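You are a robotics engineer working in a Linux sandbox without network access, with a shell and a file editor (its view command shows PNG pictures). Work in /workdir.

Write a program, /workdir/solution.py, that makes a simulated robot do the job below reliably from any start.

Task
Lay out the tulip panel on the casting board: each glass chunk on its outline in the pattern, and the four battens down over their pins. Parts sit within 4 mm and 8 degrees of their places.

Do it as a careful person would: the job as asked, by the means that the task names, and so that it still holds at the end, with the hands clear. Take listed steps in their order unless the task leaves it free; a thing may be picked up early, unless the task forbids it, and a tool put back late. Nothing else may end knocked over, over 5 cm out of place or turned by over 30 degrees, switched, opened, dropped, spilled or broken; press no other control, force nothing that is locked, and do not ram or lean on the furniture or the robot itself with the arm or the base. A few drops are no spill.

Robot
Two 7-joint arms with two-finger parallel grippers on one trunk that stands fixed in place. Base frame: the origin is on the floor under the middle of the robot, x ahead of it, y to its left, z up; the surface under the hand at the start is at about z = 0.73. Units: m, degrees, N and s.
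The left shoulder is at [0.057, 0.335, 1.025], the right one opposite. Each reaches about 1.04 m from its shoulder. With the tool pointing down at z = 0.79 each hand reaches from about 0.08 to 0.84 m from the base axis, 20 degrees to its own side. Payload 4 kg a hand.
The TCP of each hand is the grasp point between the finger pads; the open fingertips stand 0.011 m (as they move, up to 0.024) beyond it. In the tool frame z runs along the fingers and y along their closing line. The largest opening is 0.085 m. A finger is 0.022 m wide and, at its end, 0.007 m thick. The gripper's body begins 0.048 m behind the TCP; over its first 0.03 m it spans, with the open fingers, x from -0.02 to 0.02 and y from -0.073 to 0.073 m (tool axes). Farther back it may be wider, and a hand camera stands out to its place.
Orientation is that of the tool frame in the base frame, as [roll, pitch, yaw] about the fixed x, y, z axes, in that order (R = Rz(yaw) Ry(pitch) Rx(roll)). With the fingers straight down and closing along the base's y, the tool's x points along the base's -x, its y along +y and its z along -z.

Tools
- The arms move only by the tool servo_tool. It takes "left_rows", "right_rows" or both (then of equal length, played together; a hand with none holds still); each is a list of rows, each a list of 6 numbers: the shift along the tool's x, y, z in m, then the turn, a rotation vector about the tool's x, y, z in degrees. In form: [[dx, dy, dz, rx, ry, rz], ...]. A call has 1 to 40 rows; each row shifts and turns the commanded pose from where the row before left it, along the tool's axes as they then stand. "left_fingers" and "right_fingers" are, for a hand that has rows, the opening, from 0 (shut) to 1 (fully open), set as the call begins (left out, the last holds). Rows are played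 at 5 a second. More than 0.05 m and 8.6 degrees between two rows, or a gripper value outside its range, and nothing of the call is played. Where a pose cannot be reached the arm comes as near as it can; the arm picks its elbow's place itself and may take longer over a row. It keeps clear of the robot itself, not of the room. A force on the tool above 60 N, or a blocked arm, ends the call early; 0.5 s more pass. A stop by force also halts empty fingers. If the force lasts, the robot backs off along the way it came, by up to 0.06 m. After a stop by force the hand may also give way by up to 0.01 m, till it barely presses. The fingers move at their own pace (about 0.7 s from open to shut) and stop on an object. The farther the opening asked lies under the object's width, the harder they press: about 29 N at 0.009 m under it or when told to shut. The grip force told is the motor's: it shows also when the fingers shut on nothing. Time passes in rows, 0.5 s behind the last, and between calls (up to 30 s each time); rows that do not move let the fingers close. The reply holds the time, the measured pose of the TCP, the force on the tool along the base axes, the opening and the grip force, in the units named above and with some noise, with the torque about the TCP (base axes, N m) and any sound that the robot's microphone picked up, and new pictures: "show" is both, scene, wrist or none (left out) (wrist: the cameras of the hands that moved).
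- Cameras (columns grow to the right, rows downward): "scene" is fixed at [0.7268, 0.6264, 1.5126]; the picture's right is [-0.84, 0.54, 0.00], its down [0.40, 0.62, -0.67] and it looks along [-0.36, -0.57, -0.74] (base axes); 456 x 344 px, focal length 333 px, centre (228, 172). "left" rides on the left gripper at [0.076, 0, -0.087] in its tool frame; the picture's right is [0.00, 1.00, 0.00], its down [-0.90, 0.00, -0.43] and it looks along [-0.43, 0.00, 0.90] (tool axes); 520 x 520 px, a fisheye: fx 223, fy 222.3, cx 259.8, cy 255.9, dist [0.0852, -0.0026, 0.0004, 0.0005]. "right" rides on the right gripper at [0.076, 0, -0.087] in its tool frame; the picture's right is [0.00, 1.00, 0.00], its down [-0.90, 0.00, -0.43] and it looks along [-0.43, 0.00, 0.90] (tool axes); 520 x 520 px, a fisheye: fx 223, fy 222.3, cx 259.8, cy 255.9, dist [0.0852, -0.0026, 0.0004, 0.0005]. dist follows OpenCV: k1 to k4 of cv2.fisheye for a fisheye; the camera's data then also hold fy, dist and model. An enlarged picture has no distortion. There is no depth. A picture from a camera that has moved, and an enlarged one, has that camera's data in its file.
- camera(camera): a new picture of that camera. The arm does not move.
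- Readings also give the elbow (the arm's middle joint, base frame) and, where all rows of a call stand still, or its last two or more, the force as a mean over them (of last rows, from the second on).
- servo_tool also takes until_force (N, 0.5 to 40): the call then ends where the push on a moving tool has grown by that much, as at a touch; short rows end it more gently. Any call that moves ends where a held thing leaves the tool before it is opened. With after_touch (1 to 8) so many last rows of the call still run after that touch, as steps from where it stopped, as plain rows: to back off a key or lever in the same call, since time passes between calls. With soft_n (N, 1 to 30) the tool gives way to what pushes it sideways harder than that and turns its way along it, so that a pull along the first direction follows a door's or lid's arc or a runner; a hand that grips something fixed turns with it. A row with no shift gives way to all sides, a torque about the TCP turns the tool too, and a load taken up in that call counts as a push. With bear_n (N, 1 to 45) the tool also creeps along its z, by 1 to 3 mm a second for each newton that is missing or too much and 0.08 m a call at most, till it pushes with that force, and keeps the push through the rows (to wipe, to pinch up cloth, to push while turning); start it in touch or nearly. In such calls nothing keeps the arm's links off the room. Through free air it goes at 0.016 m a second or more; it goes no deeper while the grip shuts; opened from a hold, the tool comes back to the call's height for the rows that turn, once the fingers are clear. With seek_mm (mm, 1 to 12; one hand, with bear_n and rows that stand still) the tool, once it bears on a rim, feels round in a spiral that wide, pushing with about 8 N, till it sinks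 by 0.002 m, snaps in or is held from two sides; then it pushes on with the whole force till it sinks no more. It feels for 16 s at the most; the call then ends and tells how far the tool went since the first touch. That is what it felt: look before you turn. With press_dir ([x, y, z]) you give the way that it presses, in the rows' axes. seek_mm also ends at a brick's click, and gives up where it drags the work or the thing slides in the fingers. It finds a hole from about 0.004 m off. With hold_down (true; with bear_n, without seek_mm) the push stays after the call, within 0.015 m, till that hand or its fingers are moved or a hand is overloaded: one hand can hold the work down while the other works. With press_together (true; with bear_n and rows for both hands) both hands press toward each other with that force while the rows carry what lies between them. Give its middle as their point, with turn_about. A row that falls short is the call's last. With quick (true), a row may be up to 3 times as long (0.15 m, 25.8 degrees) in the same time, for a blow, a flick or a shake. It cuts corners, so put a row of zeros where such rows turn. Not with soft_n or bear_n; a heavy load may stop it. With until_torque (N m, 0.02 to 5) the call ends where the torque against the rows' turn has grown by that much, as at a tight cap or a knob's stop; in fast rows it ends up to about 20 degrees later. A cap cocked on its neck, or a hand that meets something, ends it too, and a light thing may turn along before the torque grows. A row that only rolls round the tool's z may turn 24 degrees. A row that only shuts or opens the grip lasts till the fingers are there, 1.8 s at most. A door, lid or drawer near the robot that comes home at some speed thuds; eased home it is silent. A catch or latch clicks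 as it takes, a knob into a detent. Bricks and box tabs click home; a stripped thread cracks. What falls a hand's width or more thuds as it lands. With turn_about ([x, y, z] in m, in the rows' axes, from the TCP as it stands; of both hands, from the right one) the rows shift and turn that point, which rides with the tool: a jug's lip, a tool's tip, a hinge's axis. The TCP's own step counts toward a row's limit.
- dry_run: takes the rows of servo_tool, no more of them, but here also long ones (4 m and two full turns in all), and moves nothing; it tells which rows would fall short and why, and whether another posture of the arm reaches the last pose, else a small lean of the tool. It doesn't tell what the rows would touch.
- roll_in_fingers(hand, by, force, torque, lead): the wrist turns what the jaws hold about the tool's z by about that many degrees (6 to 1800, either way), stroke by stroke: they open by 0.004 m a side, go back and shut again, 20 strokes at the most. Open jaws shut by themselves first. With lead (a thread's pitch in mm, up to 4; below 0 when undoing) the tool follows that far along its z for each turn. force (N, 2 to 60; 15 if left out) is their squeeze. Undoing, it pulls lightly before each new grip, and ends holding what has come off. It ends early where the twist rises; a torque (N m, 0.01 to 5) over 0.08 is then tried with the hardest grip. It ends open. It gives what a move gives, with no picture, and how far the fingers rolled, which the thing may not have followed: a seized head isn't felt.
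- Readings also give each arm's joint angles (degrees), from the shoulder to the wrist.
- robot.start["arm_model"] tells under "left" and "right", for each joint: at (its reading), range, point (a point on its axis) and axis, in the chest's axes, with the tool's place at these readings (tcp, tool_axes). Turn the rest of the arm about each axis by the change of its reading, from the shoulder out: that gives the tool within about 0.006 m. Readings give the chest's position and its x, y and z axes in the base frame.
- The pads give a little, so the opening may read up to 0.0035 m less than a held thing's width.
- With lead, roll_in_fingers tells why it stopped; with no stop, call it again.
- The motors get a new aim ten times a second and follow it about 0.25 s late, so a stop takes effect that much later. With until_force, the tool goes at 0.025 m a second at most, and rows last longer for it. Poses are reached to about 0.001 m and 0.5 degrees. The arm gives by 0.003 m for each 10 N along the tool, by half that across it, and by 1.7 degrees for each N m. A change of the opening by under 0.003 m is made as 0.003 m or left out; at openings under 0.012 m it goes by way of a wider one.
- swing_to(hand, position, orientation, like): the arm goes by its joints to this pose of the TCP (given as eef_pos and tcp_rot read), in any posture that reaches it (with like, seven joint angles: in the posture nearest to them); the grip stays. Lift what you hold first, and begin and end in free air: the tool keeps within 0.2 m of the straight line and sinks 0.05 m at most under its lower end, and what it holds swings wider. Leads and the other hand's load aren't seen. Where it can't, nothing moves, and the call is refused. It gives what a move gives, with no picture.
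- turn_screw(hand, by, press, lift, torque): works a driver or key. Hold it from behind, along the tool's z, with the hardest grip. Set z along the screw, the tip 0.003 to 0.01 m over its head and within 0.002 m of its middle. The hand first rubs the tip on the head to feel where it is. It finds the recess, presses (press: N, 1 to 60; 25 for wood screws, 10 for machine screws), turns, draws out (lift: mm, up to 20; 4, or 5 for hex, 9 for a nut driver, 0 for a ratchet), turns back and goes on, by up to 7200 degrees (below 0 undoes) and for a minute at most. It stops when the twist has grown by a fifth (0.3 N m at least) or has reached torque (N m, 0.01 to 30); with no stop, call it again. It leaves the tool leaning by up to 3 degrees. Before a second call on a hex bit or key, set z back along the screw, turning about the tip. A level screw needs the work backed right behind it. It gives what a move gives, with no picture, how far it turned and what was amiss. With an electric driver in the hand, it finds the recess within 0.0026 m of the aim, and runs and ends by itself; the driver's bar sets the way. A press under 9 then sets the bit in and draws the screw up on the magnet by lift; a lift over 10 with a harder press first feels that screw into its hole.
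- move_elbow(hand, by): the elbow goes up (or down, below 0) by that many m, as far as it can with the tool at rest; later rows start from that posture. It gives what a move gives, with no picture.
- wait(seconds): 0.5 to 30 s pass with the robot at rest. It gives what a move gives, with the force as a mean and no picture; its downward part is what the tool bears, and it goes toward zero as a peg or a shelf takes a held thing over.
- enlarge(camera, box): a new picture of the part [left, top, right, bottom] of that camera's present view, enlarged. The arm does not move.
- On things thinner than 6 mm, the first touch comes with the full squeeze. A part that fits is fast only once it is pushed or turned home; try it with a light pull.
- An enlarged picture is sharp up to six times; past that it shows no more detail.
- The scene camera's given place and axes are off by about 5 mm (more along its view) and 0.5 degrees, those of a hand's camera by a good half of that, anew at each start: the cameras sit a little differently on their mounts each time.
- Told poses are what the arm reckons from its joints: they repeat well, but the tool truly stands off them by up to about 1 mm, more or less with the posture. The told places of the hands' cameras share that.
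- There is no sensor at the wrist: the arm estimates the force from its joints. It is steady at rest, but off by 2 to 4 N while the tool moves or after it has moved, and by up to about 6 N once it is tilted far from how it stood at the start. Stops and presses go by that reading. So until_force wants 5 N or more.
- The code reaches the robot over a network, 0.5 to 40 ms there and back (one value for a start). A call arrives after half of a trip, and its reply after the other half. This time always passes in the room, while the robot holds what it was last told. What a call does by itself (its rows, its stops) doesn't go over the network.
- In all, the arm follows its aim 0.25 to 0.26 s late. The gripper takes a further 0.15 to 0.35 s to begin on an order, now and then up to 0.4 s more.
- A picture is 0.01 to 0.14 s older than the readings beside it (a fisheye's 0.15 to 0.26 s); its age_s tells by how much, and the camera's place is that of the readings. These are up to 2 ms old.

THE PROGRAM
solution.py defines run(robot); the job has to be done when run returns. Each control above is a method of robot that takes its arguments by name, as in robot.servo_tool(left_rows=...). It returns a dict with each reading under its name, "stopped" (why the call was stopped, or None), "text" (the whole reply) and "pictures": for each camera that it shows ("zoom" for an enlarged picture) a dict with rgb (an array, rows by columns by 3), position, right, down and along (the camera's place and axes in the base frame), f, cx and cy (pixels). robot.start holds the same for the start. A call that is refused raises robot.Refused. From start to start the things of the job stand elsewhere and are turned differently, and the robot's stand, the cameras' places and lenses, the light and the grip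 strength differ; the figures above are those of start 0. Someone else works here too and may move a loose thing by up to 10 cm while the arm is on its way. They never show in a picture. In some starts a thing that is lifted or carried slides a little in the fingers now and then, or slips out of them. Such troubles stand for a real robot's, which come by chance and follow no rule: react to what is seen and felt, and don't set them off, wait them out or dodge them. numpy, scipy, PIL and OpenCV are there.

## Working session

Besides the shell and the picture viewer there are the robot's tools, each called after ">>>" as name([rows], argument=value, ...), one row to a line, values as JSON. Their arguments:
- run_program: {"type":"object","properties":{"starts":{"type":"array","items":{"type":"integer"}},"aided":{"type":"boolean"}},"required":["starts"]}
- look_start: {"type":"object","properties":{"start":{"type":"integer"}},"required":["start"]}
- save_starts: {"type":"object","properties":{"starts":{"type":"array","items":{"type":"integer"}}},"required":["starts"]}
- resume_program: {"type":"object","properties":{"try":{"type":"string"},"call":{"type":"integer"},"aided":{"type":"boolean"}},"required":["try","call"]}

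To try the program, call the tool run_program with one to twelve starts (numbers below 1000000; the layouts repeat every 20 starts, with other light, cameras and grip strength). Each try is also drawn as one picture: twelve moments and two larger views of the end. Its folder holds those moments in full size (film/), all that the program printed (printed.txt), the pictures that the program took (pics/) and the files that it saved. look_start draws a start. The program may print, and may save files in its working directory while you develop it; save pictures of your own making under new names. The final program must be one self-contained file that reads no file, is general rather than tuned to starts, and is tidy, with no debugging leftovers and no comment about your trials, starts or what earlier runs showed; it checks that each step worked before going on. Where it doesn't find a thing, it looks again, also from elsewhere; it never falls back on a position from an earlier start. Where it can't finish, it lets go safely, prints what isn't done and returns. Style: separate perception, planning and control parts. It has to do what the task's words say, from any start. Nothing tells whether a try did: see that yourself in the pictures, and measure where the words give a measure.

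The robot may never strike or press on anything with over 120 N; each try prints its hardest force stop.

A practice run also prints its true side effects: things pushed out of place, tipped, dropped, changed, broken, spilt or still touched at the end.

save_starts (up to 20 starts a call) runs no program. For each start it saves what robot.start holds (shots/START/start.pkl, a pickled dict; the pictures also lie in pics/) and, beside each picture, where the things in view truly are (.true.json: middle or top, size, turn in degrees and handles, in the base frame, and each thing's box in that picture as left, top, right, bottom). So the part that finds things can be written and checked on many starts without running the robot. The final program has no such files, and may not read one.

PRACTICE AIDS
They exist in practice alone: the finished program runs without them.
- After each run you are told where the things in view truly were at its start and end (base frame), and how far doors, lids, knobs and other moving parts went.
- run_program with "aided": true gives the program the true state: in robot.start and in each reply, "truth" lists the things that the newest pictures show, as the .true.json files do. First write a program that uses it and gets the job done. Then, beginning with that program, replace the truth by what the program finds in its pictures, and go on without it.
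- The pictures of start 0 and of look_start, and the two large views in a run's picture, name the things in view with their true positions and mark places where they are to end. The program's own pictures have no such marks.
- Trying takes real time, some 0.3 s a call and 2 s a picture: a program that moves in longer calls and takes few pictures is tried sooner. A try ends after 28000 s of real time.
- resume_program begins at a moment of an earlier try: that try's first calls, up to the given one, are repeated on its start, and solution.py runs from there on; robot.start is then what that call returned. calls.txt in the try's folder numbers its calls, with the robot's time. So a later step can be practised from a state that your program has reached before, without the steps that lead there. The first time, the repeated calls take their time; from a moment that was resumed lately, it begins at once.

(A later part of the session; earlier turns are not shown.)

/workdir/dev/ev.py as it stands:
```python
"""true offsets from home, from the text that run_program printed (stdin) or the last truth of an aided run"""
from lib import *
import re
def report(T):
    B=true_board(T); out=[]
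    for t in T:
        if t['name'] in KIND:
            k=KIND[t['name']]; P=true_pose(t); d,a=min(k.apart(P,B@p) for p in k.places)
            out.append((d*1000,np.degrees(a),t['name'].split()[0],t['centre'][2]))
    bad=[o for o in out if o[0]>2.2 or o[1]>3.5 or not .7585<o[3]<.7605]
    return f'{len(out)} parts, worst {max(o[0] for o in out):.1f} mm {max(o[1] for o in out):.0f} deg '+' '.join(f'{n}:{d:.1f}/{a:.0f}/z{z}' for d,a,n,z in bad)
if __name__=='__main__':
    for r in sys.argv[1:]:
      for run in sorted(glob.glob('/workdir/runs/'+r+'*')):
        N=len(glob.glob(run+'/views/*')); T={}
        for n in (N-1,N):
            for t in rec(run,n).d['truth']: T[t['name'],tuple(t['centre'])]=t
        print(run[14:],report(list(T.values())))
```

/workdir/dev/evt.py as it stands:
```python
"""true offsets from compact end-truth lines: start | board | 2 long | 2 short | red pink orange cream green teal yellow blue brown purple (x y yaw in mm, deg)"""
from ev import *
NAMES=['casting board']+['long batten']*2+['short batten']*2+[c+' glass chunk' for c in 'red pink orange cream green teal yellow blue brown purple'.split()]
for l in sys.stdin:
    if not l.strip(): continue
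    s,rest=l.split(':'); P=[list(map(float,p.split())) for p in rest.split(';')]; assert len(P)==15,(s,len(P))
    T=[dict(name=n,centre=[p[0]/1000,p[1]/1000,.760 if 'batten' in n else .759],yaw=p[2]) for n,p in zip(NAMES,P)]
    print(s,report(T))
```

View /workdir/runs/034_start110/film.png

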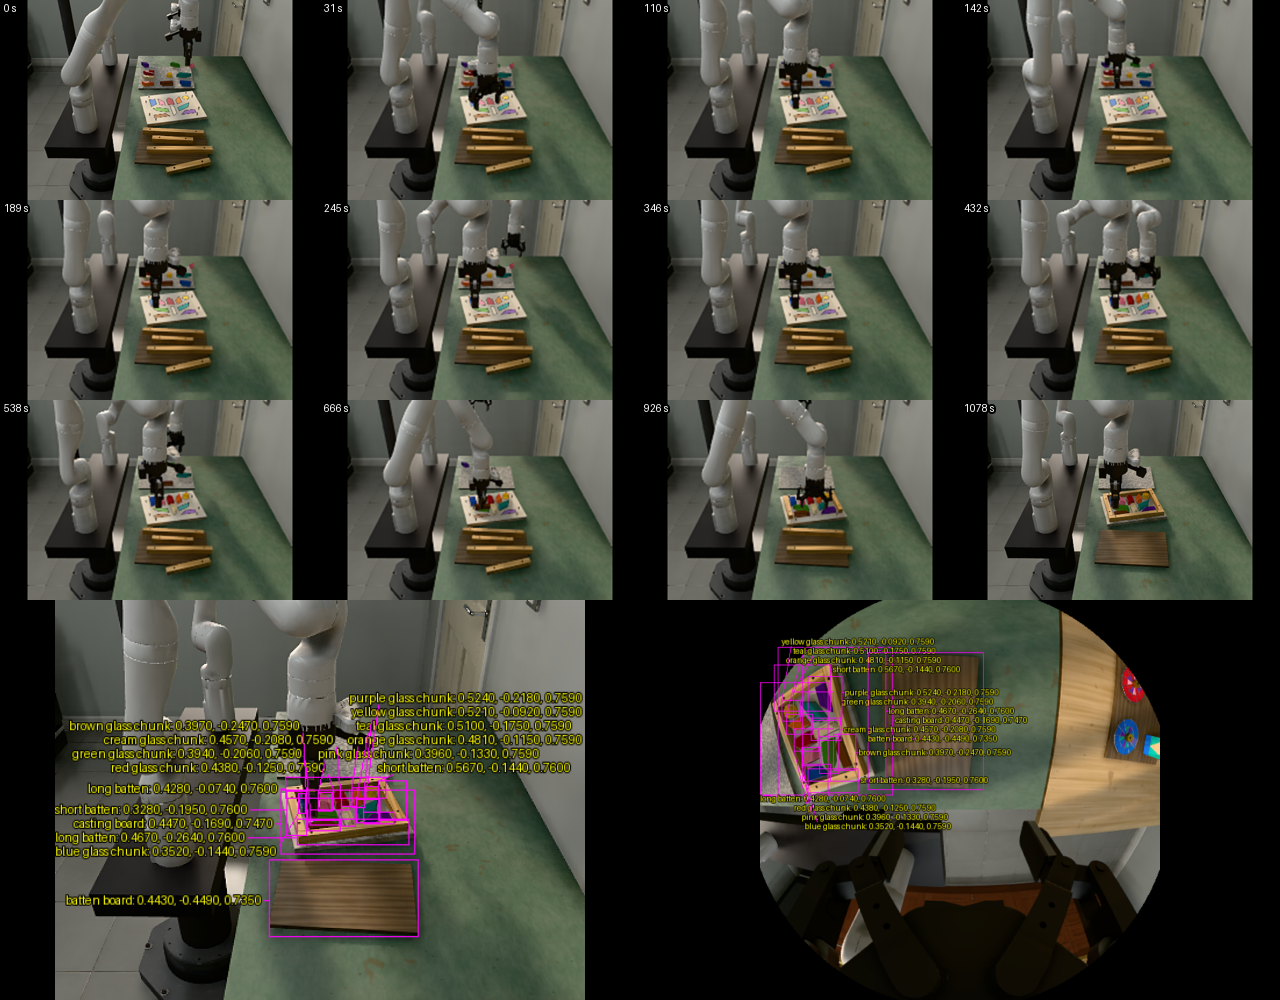

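>>> run_program(starts=[116,117,118,119,120,121,122,123,124,125,126,127])

```text
start 116: the program ran to its end; ended at 879 s after 324 calls; force stops 0; side effects: none; picture: runs/035_start116/film.png
truly, at the start (base frame, m): casting board middle [0.474, -0.055, 0.747], turned -86.0 degrees; long batten middle [0.455, -0.266, 0.752], turned -179.0 degrees; long batten middle [0.456, -0.366, 0.752], turned -179.0 degrees; short batten middle [0.456, -0.316, 0.752], turned -179.0 degrees; short batten middle [0.447, -0.439, 0.752], turned -17.0 degrees; red glass chunk middle [0.371, 0.283, 0.751], turned 82.0 degrees; pink glass chunk middle [0.634, 0.318, 0.751], turned -91.0 degrees; orange glass chunk middle [0.371, 0.154, 0.751], turned -80.0 degrees; cream glass chunk middle [0.371, 0.219, 0.751], turned -97.0 degrees; green glass chunk middle [0.489, 0.341, 0.751], turned 71.0 degrees; teal glass chunk middle [0.572, 0.227, 0.751], turned -162.0 degrees; yellow glass chunk middle [0.454, 0.203, 0.751], turned 7.0 degrees; blue glass chunk middle [0.581, 0.154, 0.751], turned -99.0 degrees; brown glass chunk middle [0.5, 0.167, 0.751], turned 93.0 degrees; purple glass chunk middle [0.392, 0.355, 0.751], turned -144.0 degrees; felt board middle [0.476, 0.251, 0.735], turned -90.0 degrees
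truly, at the end (base frame, m): casting board middle [0.474, -0.055, 0.747], turned -86.0 degrees; long batten middle [0.377, -0.06, 0.76], turned -87.0 degrees; long batten middle [0.571, -0.049, 0.76], turned 93.0 degrees; short batten middle [0.481, -0.177, 0.76], turned -177.0 degrees; short batten middle [0.467, 0.068, 0.76], turned 4.0 degrees; red glass chunk middle [0.52, -0.052, 0.759], turned -87.0 degrees; pink glass chunk middle [0.517, -0.007, 0.759], turned -86.0 degrees; orange glass chunk middle [0.521, -0.096, 0.759], turned -86.0 degrees; cream glass chunk middle [0.434, -0.057, 0.759], turned -86.0 degrees; green glass chunk middle [0.447, 0.006, 0.759], turned -87.0 degrees; teal glass chunk middle [0.46, -0.114, 0.759], turned -87.0 degrees; yellow glass chunk middle [0.54, -0.139, 0.759], turned -41.0 degrees; blue glass chunk middle [0.515, 0.035, 0.759], turned -86.0 degrees; brown glass chunk middle [0.404, 0.006, 0.759], turned -87.0 degrees; purple glass chunk middle [0.414, -0.122, 0.759], turned -87.0 degrees; batten board middle [0.456, -0.341, 0.735], turned -89.0 degrees
The panel is laid out.

start 117: the program ran to its end; ended at 1041 s after 378 calls; force stops 0; side effects: none; picture: runs/035_start117/film.png
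truly, at the start (base frame, m): casting board middle [0.426, -0.169, 0.747], turned -91.0 degrees; long batten middle [0.482, -0.371, 0.752], turned -180.0 degrees; long batten middle [0.482, -0.471, 0.752], turned -180.0 degrees; short batten middle [0.395, -0.411, 0.752], turned 0.0 degrees; short batten middle [0.483, -0.561, 0.75], turned 31.0 degrees; red glass chunk middle [0.328, 0.178, 0.751], turned 82.0 degrees; pink glass chunk middle [0.552, 0.259, 0.751], turned 133.0 degrees; orange glass chunk middle [0.316, 0.035, 0.751], turned -23.0 degrees; cream glass chunk middle [0.338, 0.108, 0.751], turned -96.0 degrees; green glass chunk middle [0.433, 0.242, 0.751], turned -158.0 degrees; teal glass chunk middle [0.538, 0.145, 0.751], turned -35.0 degrees; yellow glass chunk middle [0.424, 0.163, 0.751], turned 21.0 degrees; blue glass chunk middle [0.538, 0.049, 0.751], turned -99.0 degrees; brown glass chunk middle [0.433, 0.049, 0.751], turned -174.0 degrees; purple glass chunk middle [0.312, 0.281, 0.75], turned 44.0 degrees; felt board middle [0.433, 0.145, 0.735], turned -90.0 degrees
truly, at the end (base frame, m): casting board middle [0.426, -0.169, 0.747], turned -91.0 degrees; long batten middle [0.33, -0.169, 0.76], turned -91.0 degrees; long batten middle [0.523, -0.171, 0.76], turned -91.0 degrees; short batten middle [0.425, -0.291, 0.76], turned -1.0 degrees; short batten middle [0.428, -0.048, 0.76], turned -1.0 degrees; red glass chunk middle [0.471, -0.171, 0.759], turned -91.0 degrees; pink glass chunk middle [0.471, -0.126, 0.759], turned -91.0 degrees; orange glass chunk middle [0.471, -0.213, 0.759], turned -91.0 degrees; cream glass chunk middle [0.387, -0.169, 0.759], turned -91.0 degrees; green glass chunk middle [0.403, -0.108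, 0.759], turned -90.0 degrees; teal glass chunk middle [0.409, -0.229, 0.759], turned -91.0 degrees; yellow glass chunk middle [0.486, -0.258, 0.759], turned -1.0 degrees; blue glass chunk middle [0.474, -0.082, 0.759], turned -90.0 degrees; brown glass chunk middle [0.36, -0.104, 0.759], turned -91.0 degrees; purple glass chunk middle [0.361, -0.235, 0.759], turned -91.0 degrees; batten board middle [0.482, -0.446, 0.735], turned -90.0 degrees
Trouble: the long batten slipped out of the fingers.
The panel is laid out.

start 118: the program ran to its end; ended at 2290 s after 828 calls; force stops 0; side effects: none; picture: runs/035_start118/film.png
truly, at the start (base frame, m): casting board middle [0.456, -0.06, 0.747], turned -163.0 degrees; long batten middle [0.482, -0.257, 0.752], turned 179.0 degrees; long batten middle [0.481, -0.357, 0.752], turned 179.0 degrees; short batten middle [0.481, -0.307, 0.752], turned 179.0 degrees; short batten middle [0.437, -0.425, 0.752], turned 23.0 degrees; red glass chunk middle [0.369, 0.278, 0.751], turned 83.0 degrees; pink glass chunk middle [0.622, 0.345, 0.751], turned 21.0 degrees; orange glass chunk middle [0.372, 0.149, 0.751], turned -79.0 degrees; cream glass chunk middle [0.371, 0.214, 0.751], turned -96.0 degrees; green glass chunk middle [0.469, 0.37, 0.751], turned 89.0 degrees; teal glass chunk middle [0.58, 0.249, 0.751], turned -34.0 degrees; yellow glass chunk middle [0.467, 0.218, 0.751], turned 27.0 degrees; blue glass chunk middle [0.582, 0.153, 0.751], turned -98.0 degrees; brown glass chunk middle [0.477, 0.151, 0.751], turned -173.0 degrees; purple glass chunk middle [0.316, 0.394, 0.746], turned -135.0 degrees; felt board middle [0.475, 0.247, 0.735], turned -89.0 degrees
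truly, at the end (base frame, m): casting board middle [0.456, -0.06, 0.747], turned -163.0 degrees; long batten middle [0.429, 0.034, 0.76], turned -163.0 degrees; long batten middle [0.484, -0.153, 0.76], turned -163.0 degrees; short batten middle [0.339, -0.094, 0.76], turned 106.0 degrees; short batten middle [0.573, -0.025, 0.76], turned 106.0 degrees; red glass chunk middle [0.469, -0.102, 0.759], turned -164.0 degrees; pink glass chunk middle [0.511, -0.091, 0.759], turned -165.0 degrees; orange glass chunk middle [0.427, -0.116, 0.759], turned -164.0 degrees; cream glass chunk middle [0.445, -0.021, 0.759], turned -164.0 degrees; green glass chunk middle [0.508, -0.019, 0.759], turned -164.0 degrees; teal glass chunk middle [0.394, -0.06, 0.759], turned -164.0 degrees; yellow glass chunk middle [0.388, -0.143, 0.759], turned 17.0 degrees; blue glass chunk middle [0.552, -0.08, 0.759], turned -163.0 degrees; brown glass chunk middle [0.501, 0.024, 0.759], turned -164.0 degrees; purple glass chunk middle [0.375, -0.017, 0.759], turned -163.0 degrees; batten board middle [0.481, -0.332, 0.735], turned -91.0 degrees
Trouble: the orange chunk slipped out of the fingers.
Trouble: the teal chunk was not found.
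Trouble: the purple chunk is no longer where it was.
Trouble: the purple chunk is no longer where it was.
Trouble: the purple chunk is no longer where it was.
Trouble: the purple chunk is no longer where it was.
Trouble: no way was found to move the purple chunk.
Trouble: the short batten is no longer where it was.
Trouble: the short batten slipped out of the fingers.
The panel is laid out.

start 119: the program ran to its end; ended at 918 s after 340 calls; force stops 0; side effects: none; picture: runs/035_start119/film.png
truly, at the start (base frame, m): casting board middle [0.494, -0.054, 0.747], turned 4.0 degrees; long batten middle [0.408, -0.222, 0.742], turned 176.0 degrees; long batten middle [0.469, -0.372, 0.752], turned -177.0 degrees; short batten middle [0.446, -0.321, 0.752], turned 6.0 degrees; short batten middle [0.536, -0.409, 0.752], turned 2.0 degrees; red glass chunk middle [0.362, 0.276, 0.751], turned 83.0 degrees; pink glass chunk middle [0.615, 0.353, 0.751], turned -165.0 degrees; orange glass chunk middle [0.365, 0.147, 0.751], turned -79.0 degrees; cream glass chunk middle [0.363, 0.211, 0.751], turned -96.0 degrees; green glass chunk middle [0.473, 0.366, 0.751], turned -59.0 degrees; teal glass chunk middle [0.556, 0.23, 0.751], turned 3.0 degrees; yellow glass chunk middle [0.486, 0.252, 0.751], turned 135.0 degrees; blue glass chunk middle [0.575, 0.151, 0.751], turned -98.0 degrees; brown glass chunk middle [0.434, 0.141, 0.751], turned -107.0 degrees; purple glass chunk middle [0.343, 0.363, 0.751], turned 178.0 degrees; felt board middle [0.468, 0.245, 0.735], turned -89.0 degrees
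truly, at the end (base frame, m): casting board middle [0.494, -0.054, 0.747], turned 4.0 degrees; long batten middle [0.501, -0.15, 0.76], turned -176.0 degrees; long batten middle [0.487, 0.044, 0.76], turned -176.0 degrees; short batten middle [0.373, -0.061, 0.76], turned 94.0 degrees; short batten middle [0.616, -0.045, 0.76], turned 94.0 degrees; red glass chunk middle [0.491, -0.008, 0.759], turned 3.0 degrees; pink glass chunk middle [0.447, -0.011, 0.759], turned 4.0 degrees; orange glass chunk middle [0.536, -0.005, 0.759], turned 5.0 degrees; cream glass chunk middle [0.498, -0.094, 0.759], turned 4.0 degrees; green glass chunk middle [0.435, -0.082, 0.759], turned 4.0 degrees; teal glass chunk middle [0.554, -0.068, 0.759], turned 4.0 degrees; yellow glass chunk middle [0.578, 0.013, 0.759], turned 139.0 degrees; blue glass chunk middle [0.403, -0.012, 0.759], turned 4.0 degrees; brown glass chunk middle [0.434, -0.125, 0.759], turned 4.0 degrees; purple glass chunk middle [0.564, -0.113, 0.759], turned 4.0 degrees; batten board middle [0.467, -0.347, 0.735], turned -87.0 degrees
The panel is laid out.

start 120: the program ran to its end; ended at 1009 s after 389 calls; force stops 0; side effects: none; picture: runs/035_start120/film.png
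truly, at the start (base frame, m): casting board middle [0.429, -0.07, 0.747], turned -94.0 degrees; long batten middle [0.426, -0.271, 0.752], turned 178.0 degrees; long batten middle [0.423, -0.371, 0.752], turned 178.0 degrees; short batten middle [0.425, -0.321, 0.752], turned 178.0 degrees; short batten middle [0.436, -0.441, 0.752], turned -3.0 degrees; red glass chunk middle [0.317, 0.274, 0.751], turned 83.0 degrees; pink glass chunk middle [0.587, 0.384, 0.746], turned -127.0 degrees; orange glass chunk middle [0.318, 0.145, 0.751], turned -79.0 degrees; cream glass chunk middle [0.318, 0.209, 0.751], turned -96.0 degrees; green glass chunk middle [0.417, 0.28, 0.751], turned 37.0 degrees; teal glass chunk middle [0.527, 0.245, 0.751], turned -34.0 degrees; yellow glass chunk middle [0.446, 0.195, 0.751], turned -83.0 degrees; blue glass chunk middle [0.528, 0.148, 0.751], turned -98.0 degrees; brown glass chunk middle [0.389, 0.173, 0.751], turned 90.0 degrees; purple glass chunk middle [0.321, 0.39, 0.748], turned -116.0 degrees; felt board middle [0.422, 0.243, 0.735], turned -89.0 degrees
truly, at the end (base frame, m): casting board middle [0.429, -0.07, 0.747], turned -94.0 degrees; long batten middle [0.331, -0.063, 0.76], turned -94.0 degrees; long batten middle [0.526, -0.077, 0.76], turned -94.0 degrees; short batten middle [0.421, -0.193, 0.76], turned 176.0 degrees; short batten middle [0.437, 0.052, 0.76], turned -4.0 degrees; red glass chunk middle [0.475, -0.073, 0.759], turned -94.0 degrees; pink glass chunk middle [0.477, -0.029, 0.759], turned -93.0 degrees; orange glass chunk middle [0.47, -0.117, 0.759], turned -94.0 degrees; cream glass chunk middle [0.388, -0.068, 0.759], turned -94.0 degrees; green glass chunk middle [0.409, -0.007, 0.759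], turned -94.0 degrees; teal glass chunk middle [0.406, -0.128, 0.759], turned -94.0 degrees; yellow glass chunk middle [0.482, -0.162, 0.759], turned -94.0 degrees; blue glass chunk middle [0.481, 0.013, 0.759], turned -94.0 degrees; brown glass chunk middle [0.366, -0.001, 0.759], turned -94.0 degrees; purple glass chunk middle [0.362, -0.13, 0.759], turned -94.0 degrees; batten board middle [0.424, -0.346, 0.735], turned -92.0 degrees
Trouble: the left hand did not get hold of the orange chunk.
The panel is laid out.

start 121: the program ran to its end; ended at 1022 s after 384 calls; force stops 0; side effects: none; picture: runs/035_start121/film.png
truly, at the start (base frame, m): casting board middle [0.491, -0.004, 0.747], turned -89.0 degrees; long batten middle [0.488, -0.212, 0.752], turned -178.0 degrees; long batten middle [0.492, -0.312, 0.752], turned -178.0 degrees; short batten middle [0.397, -0.266, 0.752], turned 11.0 degrees; short batten middle [0.487, -0.38, 0.752], turned -164.0 degrees; red glass chunk middle [0.378, 0.328, 0.751], turned 82.0 degrees; pink glass chunk middle [0.579, 0.382, 0.751], turned 120.0 degrees; orange glass chunk middle [0.378, 0.198, 0.751], turned -80.0 degrees; cream glass chunk middle [0.439, 0.25, 0.751], turned 91.0 degrees; green glass chunk middle [0.468, 0.393, 0.751], turned 71.0 degrees; teal glass chunk middle [0.569, 0.273, 0.751], turned -165.0 degrees; yellow glass chunk middle [0.483, 0.295, 0.751], turned -78.0 degrees; blue glass chunk middle [0.588, 0.199, 0.751], turned -99.0 degrees; brown glass chunk middle [0.483, 0.199, 0.751], turned -174.0 degrees; purple glass chunk middle [0.378, 0.392, 0.751], turned 5.0 degrees; batten board middle [0.491, -0.287, 0.735], turned -88.0 degrees
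truly, at the end (base frame, m): casting board middle [0.491, -0.004, 0.747], turned -89.0 degrees; long batten middle [0.395, -0.005, 0.76], turned -89.0 degrees; long batten middle [0.588, -0.002, 0.76], turned -89.0 degrees; short batten middle [0.494, -0.126, 0.76], turned 1.0 degrees; short batten middle [0.489, 0.118, 0.76], turned -179.0 degrees; red glass chunk middle [0.536, -0.003, 0.759], turned -89.0 degrees; pink glass chunk middle [0.536, 0.041, 0.759], turned -89.0 degrees; orange glass chunk middle [0.537, -0.048, 0.759], turned -89.0 degrees; cream glass chunk middle [0.451, -0.004, 0.759], turned -89.0 degrees; green glass chunk middle [0.467, 0.057, 0.759], turned -89.0 degrees; teal glass chunk middle [0.474, -0.062, 0.759], turned -89.0 degrees; yellow glass chunk middle [0.553, -0.09, 0.759], turned -89.0 degrees; blue glass chunk middle [0.537, 0.084, 0.759], turned -89.0 degrees; brown glass chunk middle [0.423, 0.061, 0.759], turned -89.0 degrees; purple glass chunk middle [0.429, -0.069, 0.759], turned -89.0 degrees; felt board middle [0.483, 0.295, 0.735], turned -90.0 degrees
Trouble: the red chunk slipped out of the fingers.
Trouble: the short batten slipped out of the fingers.
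The panel is laid out.

start 122: the program ran to its end; ended at 965 s after 368 calls; force stops 0; side effects: none; picture: runs/035_start122/film.png
truly, at the start (base frame, m): casting board middle [0.494, -0.063, 0.747], turned -84.0 degrees; long batten middle [0.514, -0.271, 0.752], turned -179.0 degrees; long batten middle [0.516, -0.371, 0.752], turned -179.0 degrees; short batten middle [0.515, -0.321, 0.752], turned -179.0 degrees; short batten middle [0.539, -0.456, 0.75], turned -162.0 degrees; red glass chunk middle [0.356, 0.282, 0.751], turned 83.0 degrees; pink glass chunk middle [0.59, 0.385, 0.751], turned 75.0 degrees; orange glass chunk middle [0.376, 0.148, 0.751], turned 111.0 degrees; cream glass chunk middle [0.357, 0.217, 0.751], turned -96.0 degrees; green glass chunk middle [0.445, 0.345, 0.751], turned -82.0 degrees; teal glass chunk middle [0.556, 0.272, 0.751], turned 132.0 degrees; yellow glass chunk middle [0.47, 0.206, 0.751], turned 178.0 degrees; blue glass chunk middle [0.554, 0.146, 0.751], turned -163.0 degrees; brown glass chunk middle [0.464, 0.155, 0.751], turned -173.0 degrees; purple glass chunk middle [0.361, 0.381, 0.751], turned -79.0 degrees; felt board middle [0.462, 0.251, 0.735], turned -89.0 degrees
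truly, at the end (base frame, m): casting board middle [0.494, -0.063, 0.747], turned -84.0 degrees; long batten middle [0.397, -0.073, 0.76], turned 96.0 degrees; long batten middle [0.59, -0.053, 0.76], turned 96.0 degrees; short batten middle [0.507, -0.184, 0.76], turned -174.0 degrees; short batten middle [0.48, 0.058, 0.76], turned -174.0 degrees; red glass chunk middle [0.539, -0.058, 0.759], turned -83.0 degrees; pink glass chunk middle [0.534, -0.015, 0.759], turned -84.0 degrees; orange glass chunk middle [0.543, -0.103, 0.759], turned -84.0 degrees; cream glass chunk middle [0.455, -0.067, 0.759], turned -84.0 degrees; green glass chunk middle [0.463, -0.005, 0.759], turned -84.0 degrees; teal glass chunk middle [0.483, -0.124, 0.759], turned -83.0 degrees; yellow glass chunk middle [0.563, -0.143, 0.759], turned -174.0 degrees; blue glass chunk middle [0.53, 0.028, 0.759], turned -84.0 degrees; brown glass chunk middle [0.42, -0.006, 0.759], turned -83.0 degrees; purple glass chunk middle [0.438, -0.134, 0.759], turned -84.0 degrees; batten board middle [0.515, -0.346, 0.735], turned -89.0 degrees
The panel is laid out.

start 123: the program ran to its end; ended at 1070 s after 389 calls; force stops 0; side effects: none; picture: runs/035_start123/film.png
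truly, at the start (base frame, m): casting board middle [0.408, 0.029, 0.747], turned -177.0 degrees; long batten middle [0.423, -0.171, 0.752], turned 171.0 degrees; long batten middle [0.407, -0.269, 0.752], turned 171.0 degrees; short batten middle [0.415, -0.22, 0.752], turned 171.0 degrees; short batten middle [0.399, -0.319, 0.752], turned 171.0 degrees; red glass chunk middle [0.278, 0.378, 0.751], turned 82.0 degrees; pink glass chunk middle [0.476, 0.511, 0.743], turned 173.0 degrees; orange glass chunk middle [0.287, 0.253, 0.751], turned 125.0 degrees; cream glass chunk middle [0.278, 0.313, 0.751], turned -97.0 degrees; green glass chunk middle [0.374, 0.438, 0.751], turned 17.0 degrees; teal glass chunk middle [0.488, 0.345, 0.751], turned -35.0 degrees; yellow glass chunk middle [0.398, 0.354, 0.751], turned 17.0 degrees; blue glass chunk middle [0.488, 0.249, 0.751], turned -99.0 degrees; brown glass chunk middle [0.402, 0.273, 0.751], turned -121.0 degrees; purple glass chunk middle [0.281, 0.474, 0.751], turned -55.0 degrees; felt board middle [0.383, 0.345, 0.735], turned -90.0 degrees
truly, at the end (base frame, m): casting board middle [0.408, 0.029, 0.747], turned -177.0 degrees; long batten middle [0.413, -0.068, 0.76], turned -177.0 degrees; long batten middle [0.404, 0.126, 0.76], turned -177.0 degrees; short batten middle [0.286, 0.023, 0.76], turned -88.0 degrees; short batten middle [0.53, 0.034, 0.76], turned 93.0 degrees; red glass chunk middle [0.41, -0.017, 0.759], turned -177.0 degrees; pink glass chunk middle [0.455, -0.013, 0.759], turned -177.0 degrees; orange glass chunk middle [0.364, -0.018, 0.759], turned -177.0 degrees; cream glass chunk middle [0.405, 0.069, 0.759], turned -177.0 degrees; green glass chunk middle [0.467, 0.056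, 0.759], turned -177.0 degrees; teal glass chunk middle [0.349, 0.045, 0.759], turned -177.0 degrees; yellow glass chunk middle [0.324, -0.036, 0.759], turned 3.0 degrees; blue glass chunk middle [0.498, -0.012, 0.759], turned -177.0 degrees; brown glass chunk middle [0.469, 0.099, 0.759], turned -177.0 degrees; purple glass chunk middle [0.34, 0.089, 0.759], turned -177.0 degrees; felt board middle [0.383, 0.345, 0.735], turned -90.0 degrees
The panel is laid out.

start 124: the program ran to its end; ended at 1034 s after 364 calls; force stops 0; side effects: none; picture: runs/035_start124/film.png
truly, at the start (base frame, m): casting board middle [0.451, -0.12, 0.747], turned -95.0 degrees; long batten middle [0.487, -0.318, 0.752], turned -179.0 degrees; long batten middle [0.503, -0.444, 0.752], turned -180.0 degrees; short batten middle [0.489, -0.368, 0.752], turned -179.0 degrees; short batten middle [0.442, -0.522, 0.74], turned 10.0 degrees; red glass chunk middle [0.378, 0.228, 0.751], turned 82.0 degrees; pink glass chunk middle [0.651, 0.285, 0.749], turned -141.0 degrees; orange glass chunk middle [0.377, 0.078, 0.751], turned 104.0 degrees; cream glass chunk middle [0.378, 0.163, 0.751], turned -97.0 degrees; green glass chunk middle [0.541, 0.322, 0.751], turned -48.0 degrees; teal glass chunk middle [0.566, 0.176, 0.751], turned 178.0 degrees; yellow glass chunk middle [0.483, 0.195, 0.751], turned -78.0 degrees; blue glass chunk middle [0.588, 0.099, 0.751], turned -99.0 degrees; brown glass chunk middle [0.471, 0.117, 0.751], turned 43.0 degrees; purple glass chunk middle [0.326, 0.315, 0.751], turned 47.0 degrees; felt board middle [0.483, 0.195, 0.735], turned -90.0 degrees
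truly, at the end (base frame, m): casting board middle [0.451, -0.12, 0.747], turned -95.0 degrees; long batten middle [0.354, -0.11, 0.76], turned -95.0 degrees; long batten middle [0.549, -0.129, 0.76], turned -95.0 degrees; short batten middle [0.441, -0.242, 0.76], turned 175.0 degrees; short batten middle [0.463, 0.002, 0.76], turned 174.0 degrees; red glass chunk middle [0.498, -0.125, 0.759], turned -96.0 degrees; pink glass chunk middle [0.501, -0.079, 0.759], turned -96.0 degrees; orange glass chunk middle [0.493, -0.168, 0.759], turned -96.0 degrees; cream glass chunk middle [0.411, -0.117, 0.759], turned -95.0 degrees; green glass chunk middle [0.435, -0.056, 0.759], turned -96.0 degrees; teal glass chunk middle [0.429, -0.175, 0.759], turned -95.0 degrees; yellow glass chunk middle [0.504, -0.213, 0.759], turned -96.0 degrees; blue glass chunk middle [0.506, -0.038, 0.759], turned -96.0 degrees; brown glass chunk middle [0.391, -0.049, 0.759], turned -96.0 degrees; purple glass chunk middle [0.382, -0.178, 0.759], turned -96.0 degrees; batten board middle [0.489, -0.393, 0.735], turned -89.0 degrees
The panel is laid out.

start 125: the program ran to its end; ended at 1112 s after 409 calls; force stops 0; side effects: none; picture: runs/035_start125/film.png
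truly, at the start (base frame, m): casting board middle [0.425, -0.089, 0.747], turned -172.0 degrees; long batten middle [0.433, -0.27, 0.752], turned -180.0 degrees; long batten middle [0.433, -0.37, 0.752], turned -180.0 degrees; short batten middle [0.433, -0.32, 0.752], turned -180.0 degrees; short batten middle [0.506, -0.458, 0.749], turned 16.0 degrees; red glass chunk middle [0.33, 0.264, 0.751], turned -61.0 degrees; pink glass chunk middle [0.548, 0.371, 0.751], turned -109.0 degrees; orange glass chunk middle [0.399, 0.089, 0.741], turned -92.0 degrees; cream glass chunk middle [0.36, 0.204, 0.751], turned -81.0 degrees; green glass chunk middle [0.388, 0.336, 0.751], turned 178.0 degrees; teal glass chunk middle [0.51, 0.229, 0.751], turned -28.0 degrees; yellow glass chunk middle [0.433, 0.245, 0.751], turned -78.0 degrees; blue glass chunk middle [0.538, 0.149, 0.751], turned -99.0 degrees; brown glass chunk middle [0.433, 0.149, 0.751], turned -174.0 degrees; purple glass chunk middle [0.303, 0.399, 0.744], turned 174.0 degrees; batten board middle [0.433, -0.345, 0.735], turned -90.0 degrees
truly, at the end (base frame, m): casting board middle [0.425, -0.089, 0.747], turned -172.0 degrees; long batten middle [0.413, 0.007, 0.76], turned -172.0 degrees; long batten middle [0.438, -0.185, 0.76], turned -173.0 degrees; short batten middle [0.305, -0.105, 0.76], turned 98.0 degrees; short batten middle [0.546, -0.073, 0.76], turned 98.0 degrees; red glass chunk middle [0.431, -0.134, 0.759], turned -172.0 degrees; pink glass chunk middle [0.476, -0.127, 0.759], turned -172.0 degrees; orange glass chunk middle [0.386, -0.14, 0.759], turned -172.0 degrees; cream glass chunk middle [0.42, -0.049, 0.759], turned -172.0 degrees; green glass chunk middle [0.483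, -0.057, 0.759], turned -172.0 degrees; teal glass chunk middle [0.365, -0.079, 0.759], turned -172.0 degrees; yellow glass chunk middle [0.346, -0.161, 0.759], turned -82.0 degrees; blue glass chunk middle [0.518, -0.124, 0.759], turned -173.0 degrees; brown glass chunk middle [0.48, -0.015, 0.759], turned -173.0 degrees; purple glass chunk middle [0.351, -0.034, 0.759], turned -172.0 degrees; batten board middle [0.433, -0.345, 0.735], turned -90.0 degrees
The panel is laid out.

start 126: the program ran to its end; ended at 1000 s after 371 calls; force stops 0; side effects: none; picture: runs/035_start126/film.png
truly, at the start (base frame, m): casting board middle [0.49, -0.016, 0.747], turned -91.0 degrees; long batten middle [0.49, -0.209, 0.752], turned -180.0 degrees; long batten middle [0.521, -0.318, 0.752], turned -3.0 degrees; short batten middle [0.49, -0.259, 0.752], turned -180.0 degrees; short batten middle [0.442, -0.412, 0.742], turned 179.0 degrees; red glass chunk middle [0.378, 0.328, 0.751], turned 82.0 degrees; pink glass chunk middle [0.575, 0.415, 0.751], turned -173.0 degrees; orange glass chunk middle [0.378, 0.199, 0.751], turned -80.0 degrees; cream glass chunk middle [0.416, 0.249, 0.751], turned -86.0 degrees; green glass chunk middle [0.473, 0.403, 0.751], turned 35.0 degrees; teal glass chunk middle [0.575, 0.263, 0.751], turned -89.0 degrees; yellow glass chunk middle [0.494, 0.271, 0.751], turned 139.0 degrees; blue glass chunk middle [0.602, 0.177, 0.751], turned 73.0 degrees; brown glass chunk middle [0.483, 0.199, 0.751], turned -174.0 degrees; purple glass chunk middle [0.342, 0.444, 0.746], turned -28.0 degrees; felt board middle [0.483, 0.295, 0.735], turned -90.0 degrees
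truly, at the end (base frame, m): casting board middle [0.49, -0.016, 0.747], turned -91.0 degrees; long batten middle [0.586, -0.019, 0.76], turned -91.0 degrees; long batten middle [0.392, -0.014, 0.76], turned 89.0 degrees; short batten middle [0.488, -0.139, 0.76], turned 179.0 degrees; short batten middle [0.493, 0.106, 0.76], turned 179.0 degrees; red glass chunk middle [0.535, -0.017, 0.759], turned -91.0 degrees; pink glass chunk middle [0.537, 0.027, 0.759], turned -91.0 degrees; orange glass chunk middle [0.534, -0.062, 0.759], turned -91.0 degrees; cream glass chunk middle [0.45, -0.016, 0.759], turned -91.0 degrees; green glass chunk middle [0.466, 0.045, 0.759], turned -91.0 degrees; teal glass chunk middle [0.469, -0.074, 0.759], turned -92.0 degrees; yellow glass chunk middle [0.548, -0.107, 0.759], turned 134.0 degrees; blue glass chunk middle [0.537, 0.07, 0.759], turned -91.0 degrees; brown glass chunk middle [0.425, 0.051, 0.759], turned -91.0 degrees; purple glass chunk middle [0.424, -0.079, 0.759], turned -91.0 degrees; felt board middle [0.483, 0.295, 0.735], turned -90.0 degrees
Trouble: the green chunk would not go down in its place.
Trouble: the green chunk slipped out of the fingers.
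The panel is laid out.

start 127: the program ran to its end; ended at 1048 s after 376 calls; force stops 0; side effects: none; picture: runs/035_start127/film.png
truly, at the start (base frame, m): casting board middle [0.535, -0.163, 0.747], turned -91.0 degrees; long batten middle [0.583, -0.362, 0.752], turned 180.0 degrees; long batten middle [0.583, -0.462, 0.752], turned 180.0 degrees; short batten middle [0.583, -0.412, 0.752], turned 180.0 degrees; short batten middle [0.583, -0.512, 0.752], turned 180.0 degrees; red glass chunk middle [0.43, 0.123, 0.751], turned -123.0 degrees; pink glass chunk middle [0.643, 0.262, 0.751], turned 34.0 degrees; orange glass chunk middle [0.445, 0.031, 0.751], turned 15.0 degrees; cream glass chunk middle [0.537, 0.175, 0.751], turned 88.0 degrees; green glass chunk middle [0.547, 0.263, 0.751], turned -24.0 degrees; teal glass chunk middle [0.645, 0.164, 0.751], turned 60.0 degrees; yellow glass chunk middle [0.537, 0.117, 0.751], turned 83.0 degrees; blue glass chunk middle [0.627, 0.032, 0.751], turned -45.0 degrees; brown glass chunk middle [0.533, 0.049, 0.751], turned -174.0 degrees; purple glass chunk middle [0.364, 0.257, 0.748], turned -68.0 degrees; felt board middle [0.533, 0.145, 0.735], turned -90.0 degrees
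truly, at the end (base frame, m): casting board middle [0.535, -0.163, 0.747], turned -91.0 degrees; long batten middle [0.438, -0.161, 0.76], turned -91.0 degrees; long batten middle [0.632, -0.164, 0.76], turned -91.0 degrees; short batten middle [0.534, -0.285, 0.76], turned 179.0 degrees; short batten middle [0.536, -0.041, 0.76], turned 179.0 degrees; red glass chunk middle [0.581, -0.163, 0.759], turned -90.0 degrees; pink glass chunk middle [0.581, -0.119, 0.759], turned -91.0 degrees; orange glass chunk middle [0.581, -0.207, 0.759], turned -91.0 degrees; cream glass chunk middle [0.496, -0.162, 0.759], turned -90.0 degrees; green glass chunk middle [0.512, -0.101, 0.759], turned -90.0 degrees; teal glass chunk middle [0.516, -0.222, 0.759], turned -90.0 degrees; yellow glass chunk middle [0.594, -0.251, 0.759], turned 89.0 degrees; blue glass chunk middle [0.581, -0.076, 0.759], turned -90.0 degrees; brown glass chunk middle [0.471, -0.097, 0.759], turned -90.0 degrees; purple glass chunk middle [0.471, -0.226, 0.759], turned -91.0 degrees; batten board middle [0.583, -0.437, 0.735], turned -90.0 degrees
The panel is laid out.
```

```bash
cd /workdir/dev; cat > t035.txt <<'E'
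116: 474 -55 -86;377 -60 -87;571 -49 93;481 -177 -177;467 68 4;520 -52 -87;517 -7 -86;521 -96 -86;434 -57 -86;447 6 -87;460 -114 -87;540 -139 -41;515 35 -86;404 6 -87;414 -122 -87
117: 426 -169 -91;330 -169 -91;523 -171 -91;425 -291 -1;428 -48 -1;471 -171 -91;471 -126 -91;471 -213 -91;387 -169 -91;403 -108 -90;409 -229 -91;486 -258 -1;474 -82 -90;360 -104 -91;361 -235 -91
118: 456 -60 -163;429 34 -163;484 -153 -163;339 -94 106;573 -25 106;469 -102 -164;511 -91 -165;427 -116 -164;445 -21 -164;508 -19 -164;394 -60 -164;388 -143 17;552 -80 -163;501 24 -164;375 -17 -163
119: 494 -54 4;501 -150 -176;487 44 -176;373 -61 94;616 -45 94;491 -8 3;447 -11 4;536 -5 5;498 -94 4;435 -82 4;554 -68 4;578 13 139;403 -12 4;434 -125 4;564 -113 4
120: 429 -70 -94;331 -63 -94;526 -77 -94;421 -193 176;437 52 -4;475 -73 -94;477 -29 -93;470 -117 -94;388 -68 -94;409 -7 -94;406 -128 -94;482 -162 -94;481 13 -94;366 -1 -94;362 -130 -94
121: 491 -4 -89;395 -5 -89;588 -2 -89;494 -126 1;489 118 -179;536 -3 -89;536 41 -89;537 -48 -89;451 -4 -89;467 57 -89;474 -62 -89;553 -90 -89;537 84 -89;423 61 -89;429 -69 -89
122: 494 -63 -84;397 -73 96;590 -53 96;507 -184 -174;480 58 -174;539 -58 -83;534 -15 -84;543 -103 -84;455 -67 -84;463 -5 -84;483 -124 -83;563 -143 -174;530 28 -84;420 -6 -83;438 -134 -84
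123: 408 29 -177;413 -68 -177;404 126 -177;286 23 -88;530 34 93;410 -17 -177;455 -13 -177;364 -18 -177;405 69 -177;467 56 -177;349 45 -177;324 -36 3;498 -12 -177;469 99 -177;340 89 -177
124: 451 -120 -95;354 -110 -95;549 -129 -95;441 -242 175;463 2 174;498 -125 -96;501 -79 -96;493 -168 -96;411 -117 -95;435 -56 -96;429 -175 -95;504 -213 -96;506 -38 -96;391 -49 -96;382 -178 -96
125: 425 -89 -172;413 7 -172;438 -185 -173;305 -105 98;546 -73 98;431 -134 -172;476 -127 -172;386 -140 -172;420 -49 -172;483 -57 -172;365 -79 -172;346 -161 -82;518 -124 -173;480 -15 -173;351 -34 -172
126: 490 -16 -91;586 -19 -91;392 -14 89;488 -139 179;493 106 179;535 -17 -91;537 27 -91;534 -62 -91;450 -16 -91;466 45 -91;469 -74 -92;548 -107 134;537 70 -91;425 51 -91;424 -79 -91
127: 535 -163 -91;438 -161 -91;632 -164 -91;534 -285 179;536 -41 179;581 -163 -90;581 -119 -91;581 -207 -91;496 -162 -90;512 -101 -90;516 -222 -90;594 -251 89;581 -76 -90;471 -97 -90;471 -226 -91
E
python evt.py < t035.txt; ls ../runs/035_start118 ../runs/035_start118/pics | head -30; ls ../runs/035_start118/pics | wc -l
```

```text
116 14 parts, worst 2.6 mm 1 deg purple:2.6/1/z0.759
117 14 parts, worst 2.7 mm 1 deg teal:2.7/0/z0.759
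118 14 parts, worst 2.7 mm 2 deg brown:2.7/1/z0.759
119 14 parts, worst 2.4 mm 1 deg blue:2.4/0/z0.759
120 14 parts, worst 1.4 mm 1 deg 
121 14 parts, worst 1.5 mm 0 deg 
122 14 parts, worst 1.3 mm 1 deg 
123 14 parts, worst 2.4 mm 1 deg orange:2.4/0/z0.759
124 14 parts, worst 2.5 mm 1 deg red:2.4/1/z0.759 green:2.5/1/z0.759
125 14 parts, worst 1.7 mm 1 deg 
126 14 parts, worst 2.0 mm 1 deg 
127 14 parts, worst 1.9 mm 1 deg 
../runs/035_start118:
calls.txt
film
film.png
pics
printed.txt
solution.py

../runs/035_start118/pics:
000_left.json
000_left.png
000_right.json
000_right.png
000_scene.json
000_scene.png
004_zoom.json
004_zoom.png
007_zoom.json
007_zoom.png
009_zoom.json
009_zoom.png
012_zoom.json
012_zoom.png
014_zoom.json
014_zoom.png
017_zoom.json
017_zoom.png
019_zoom.json
019_zoom.png
023_zoom.json
720
```

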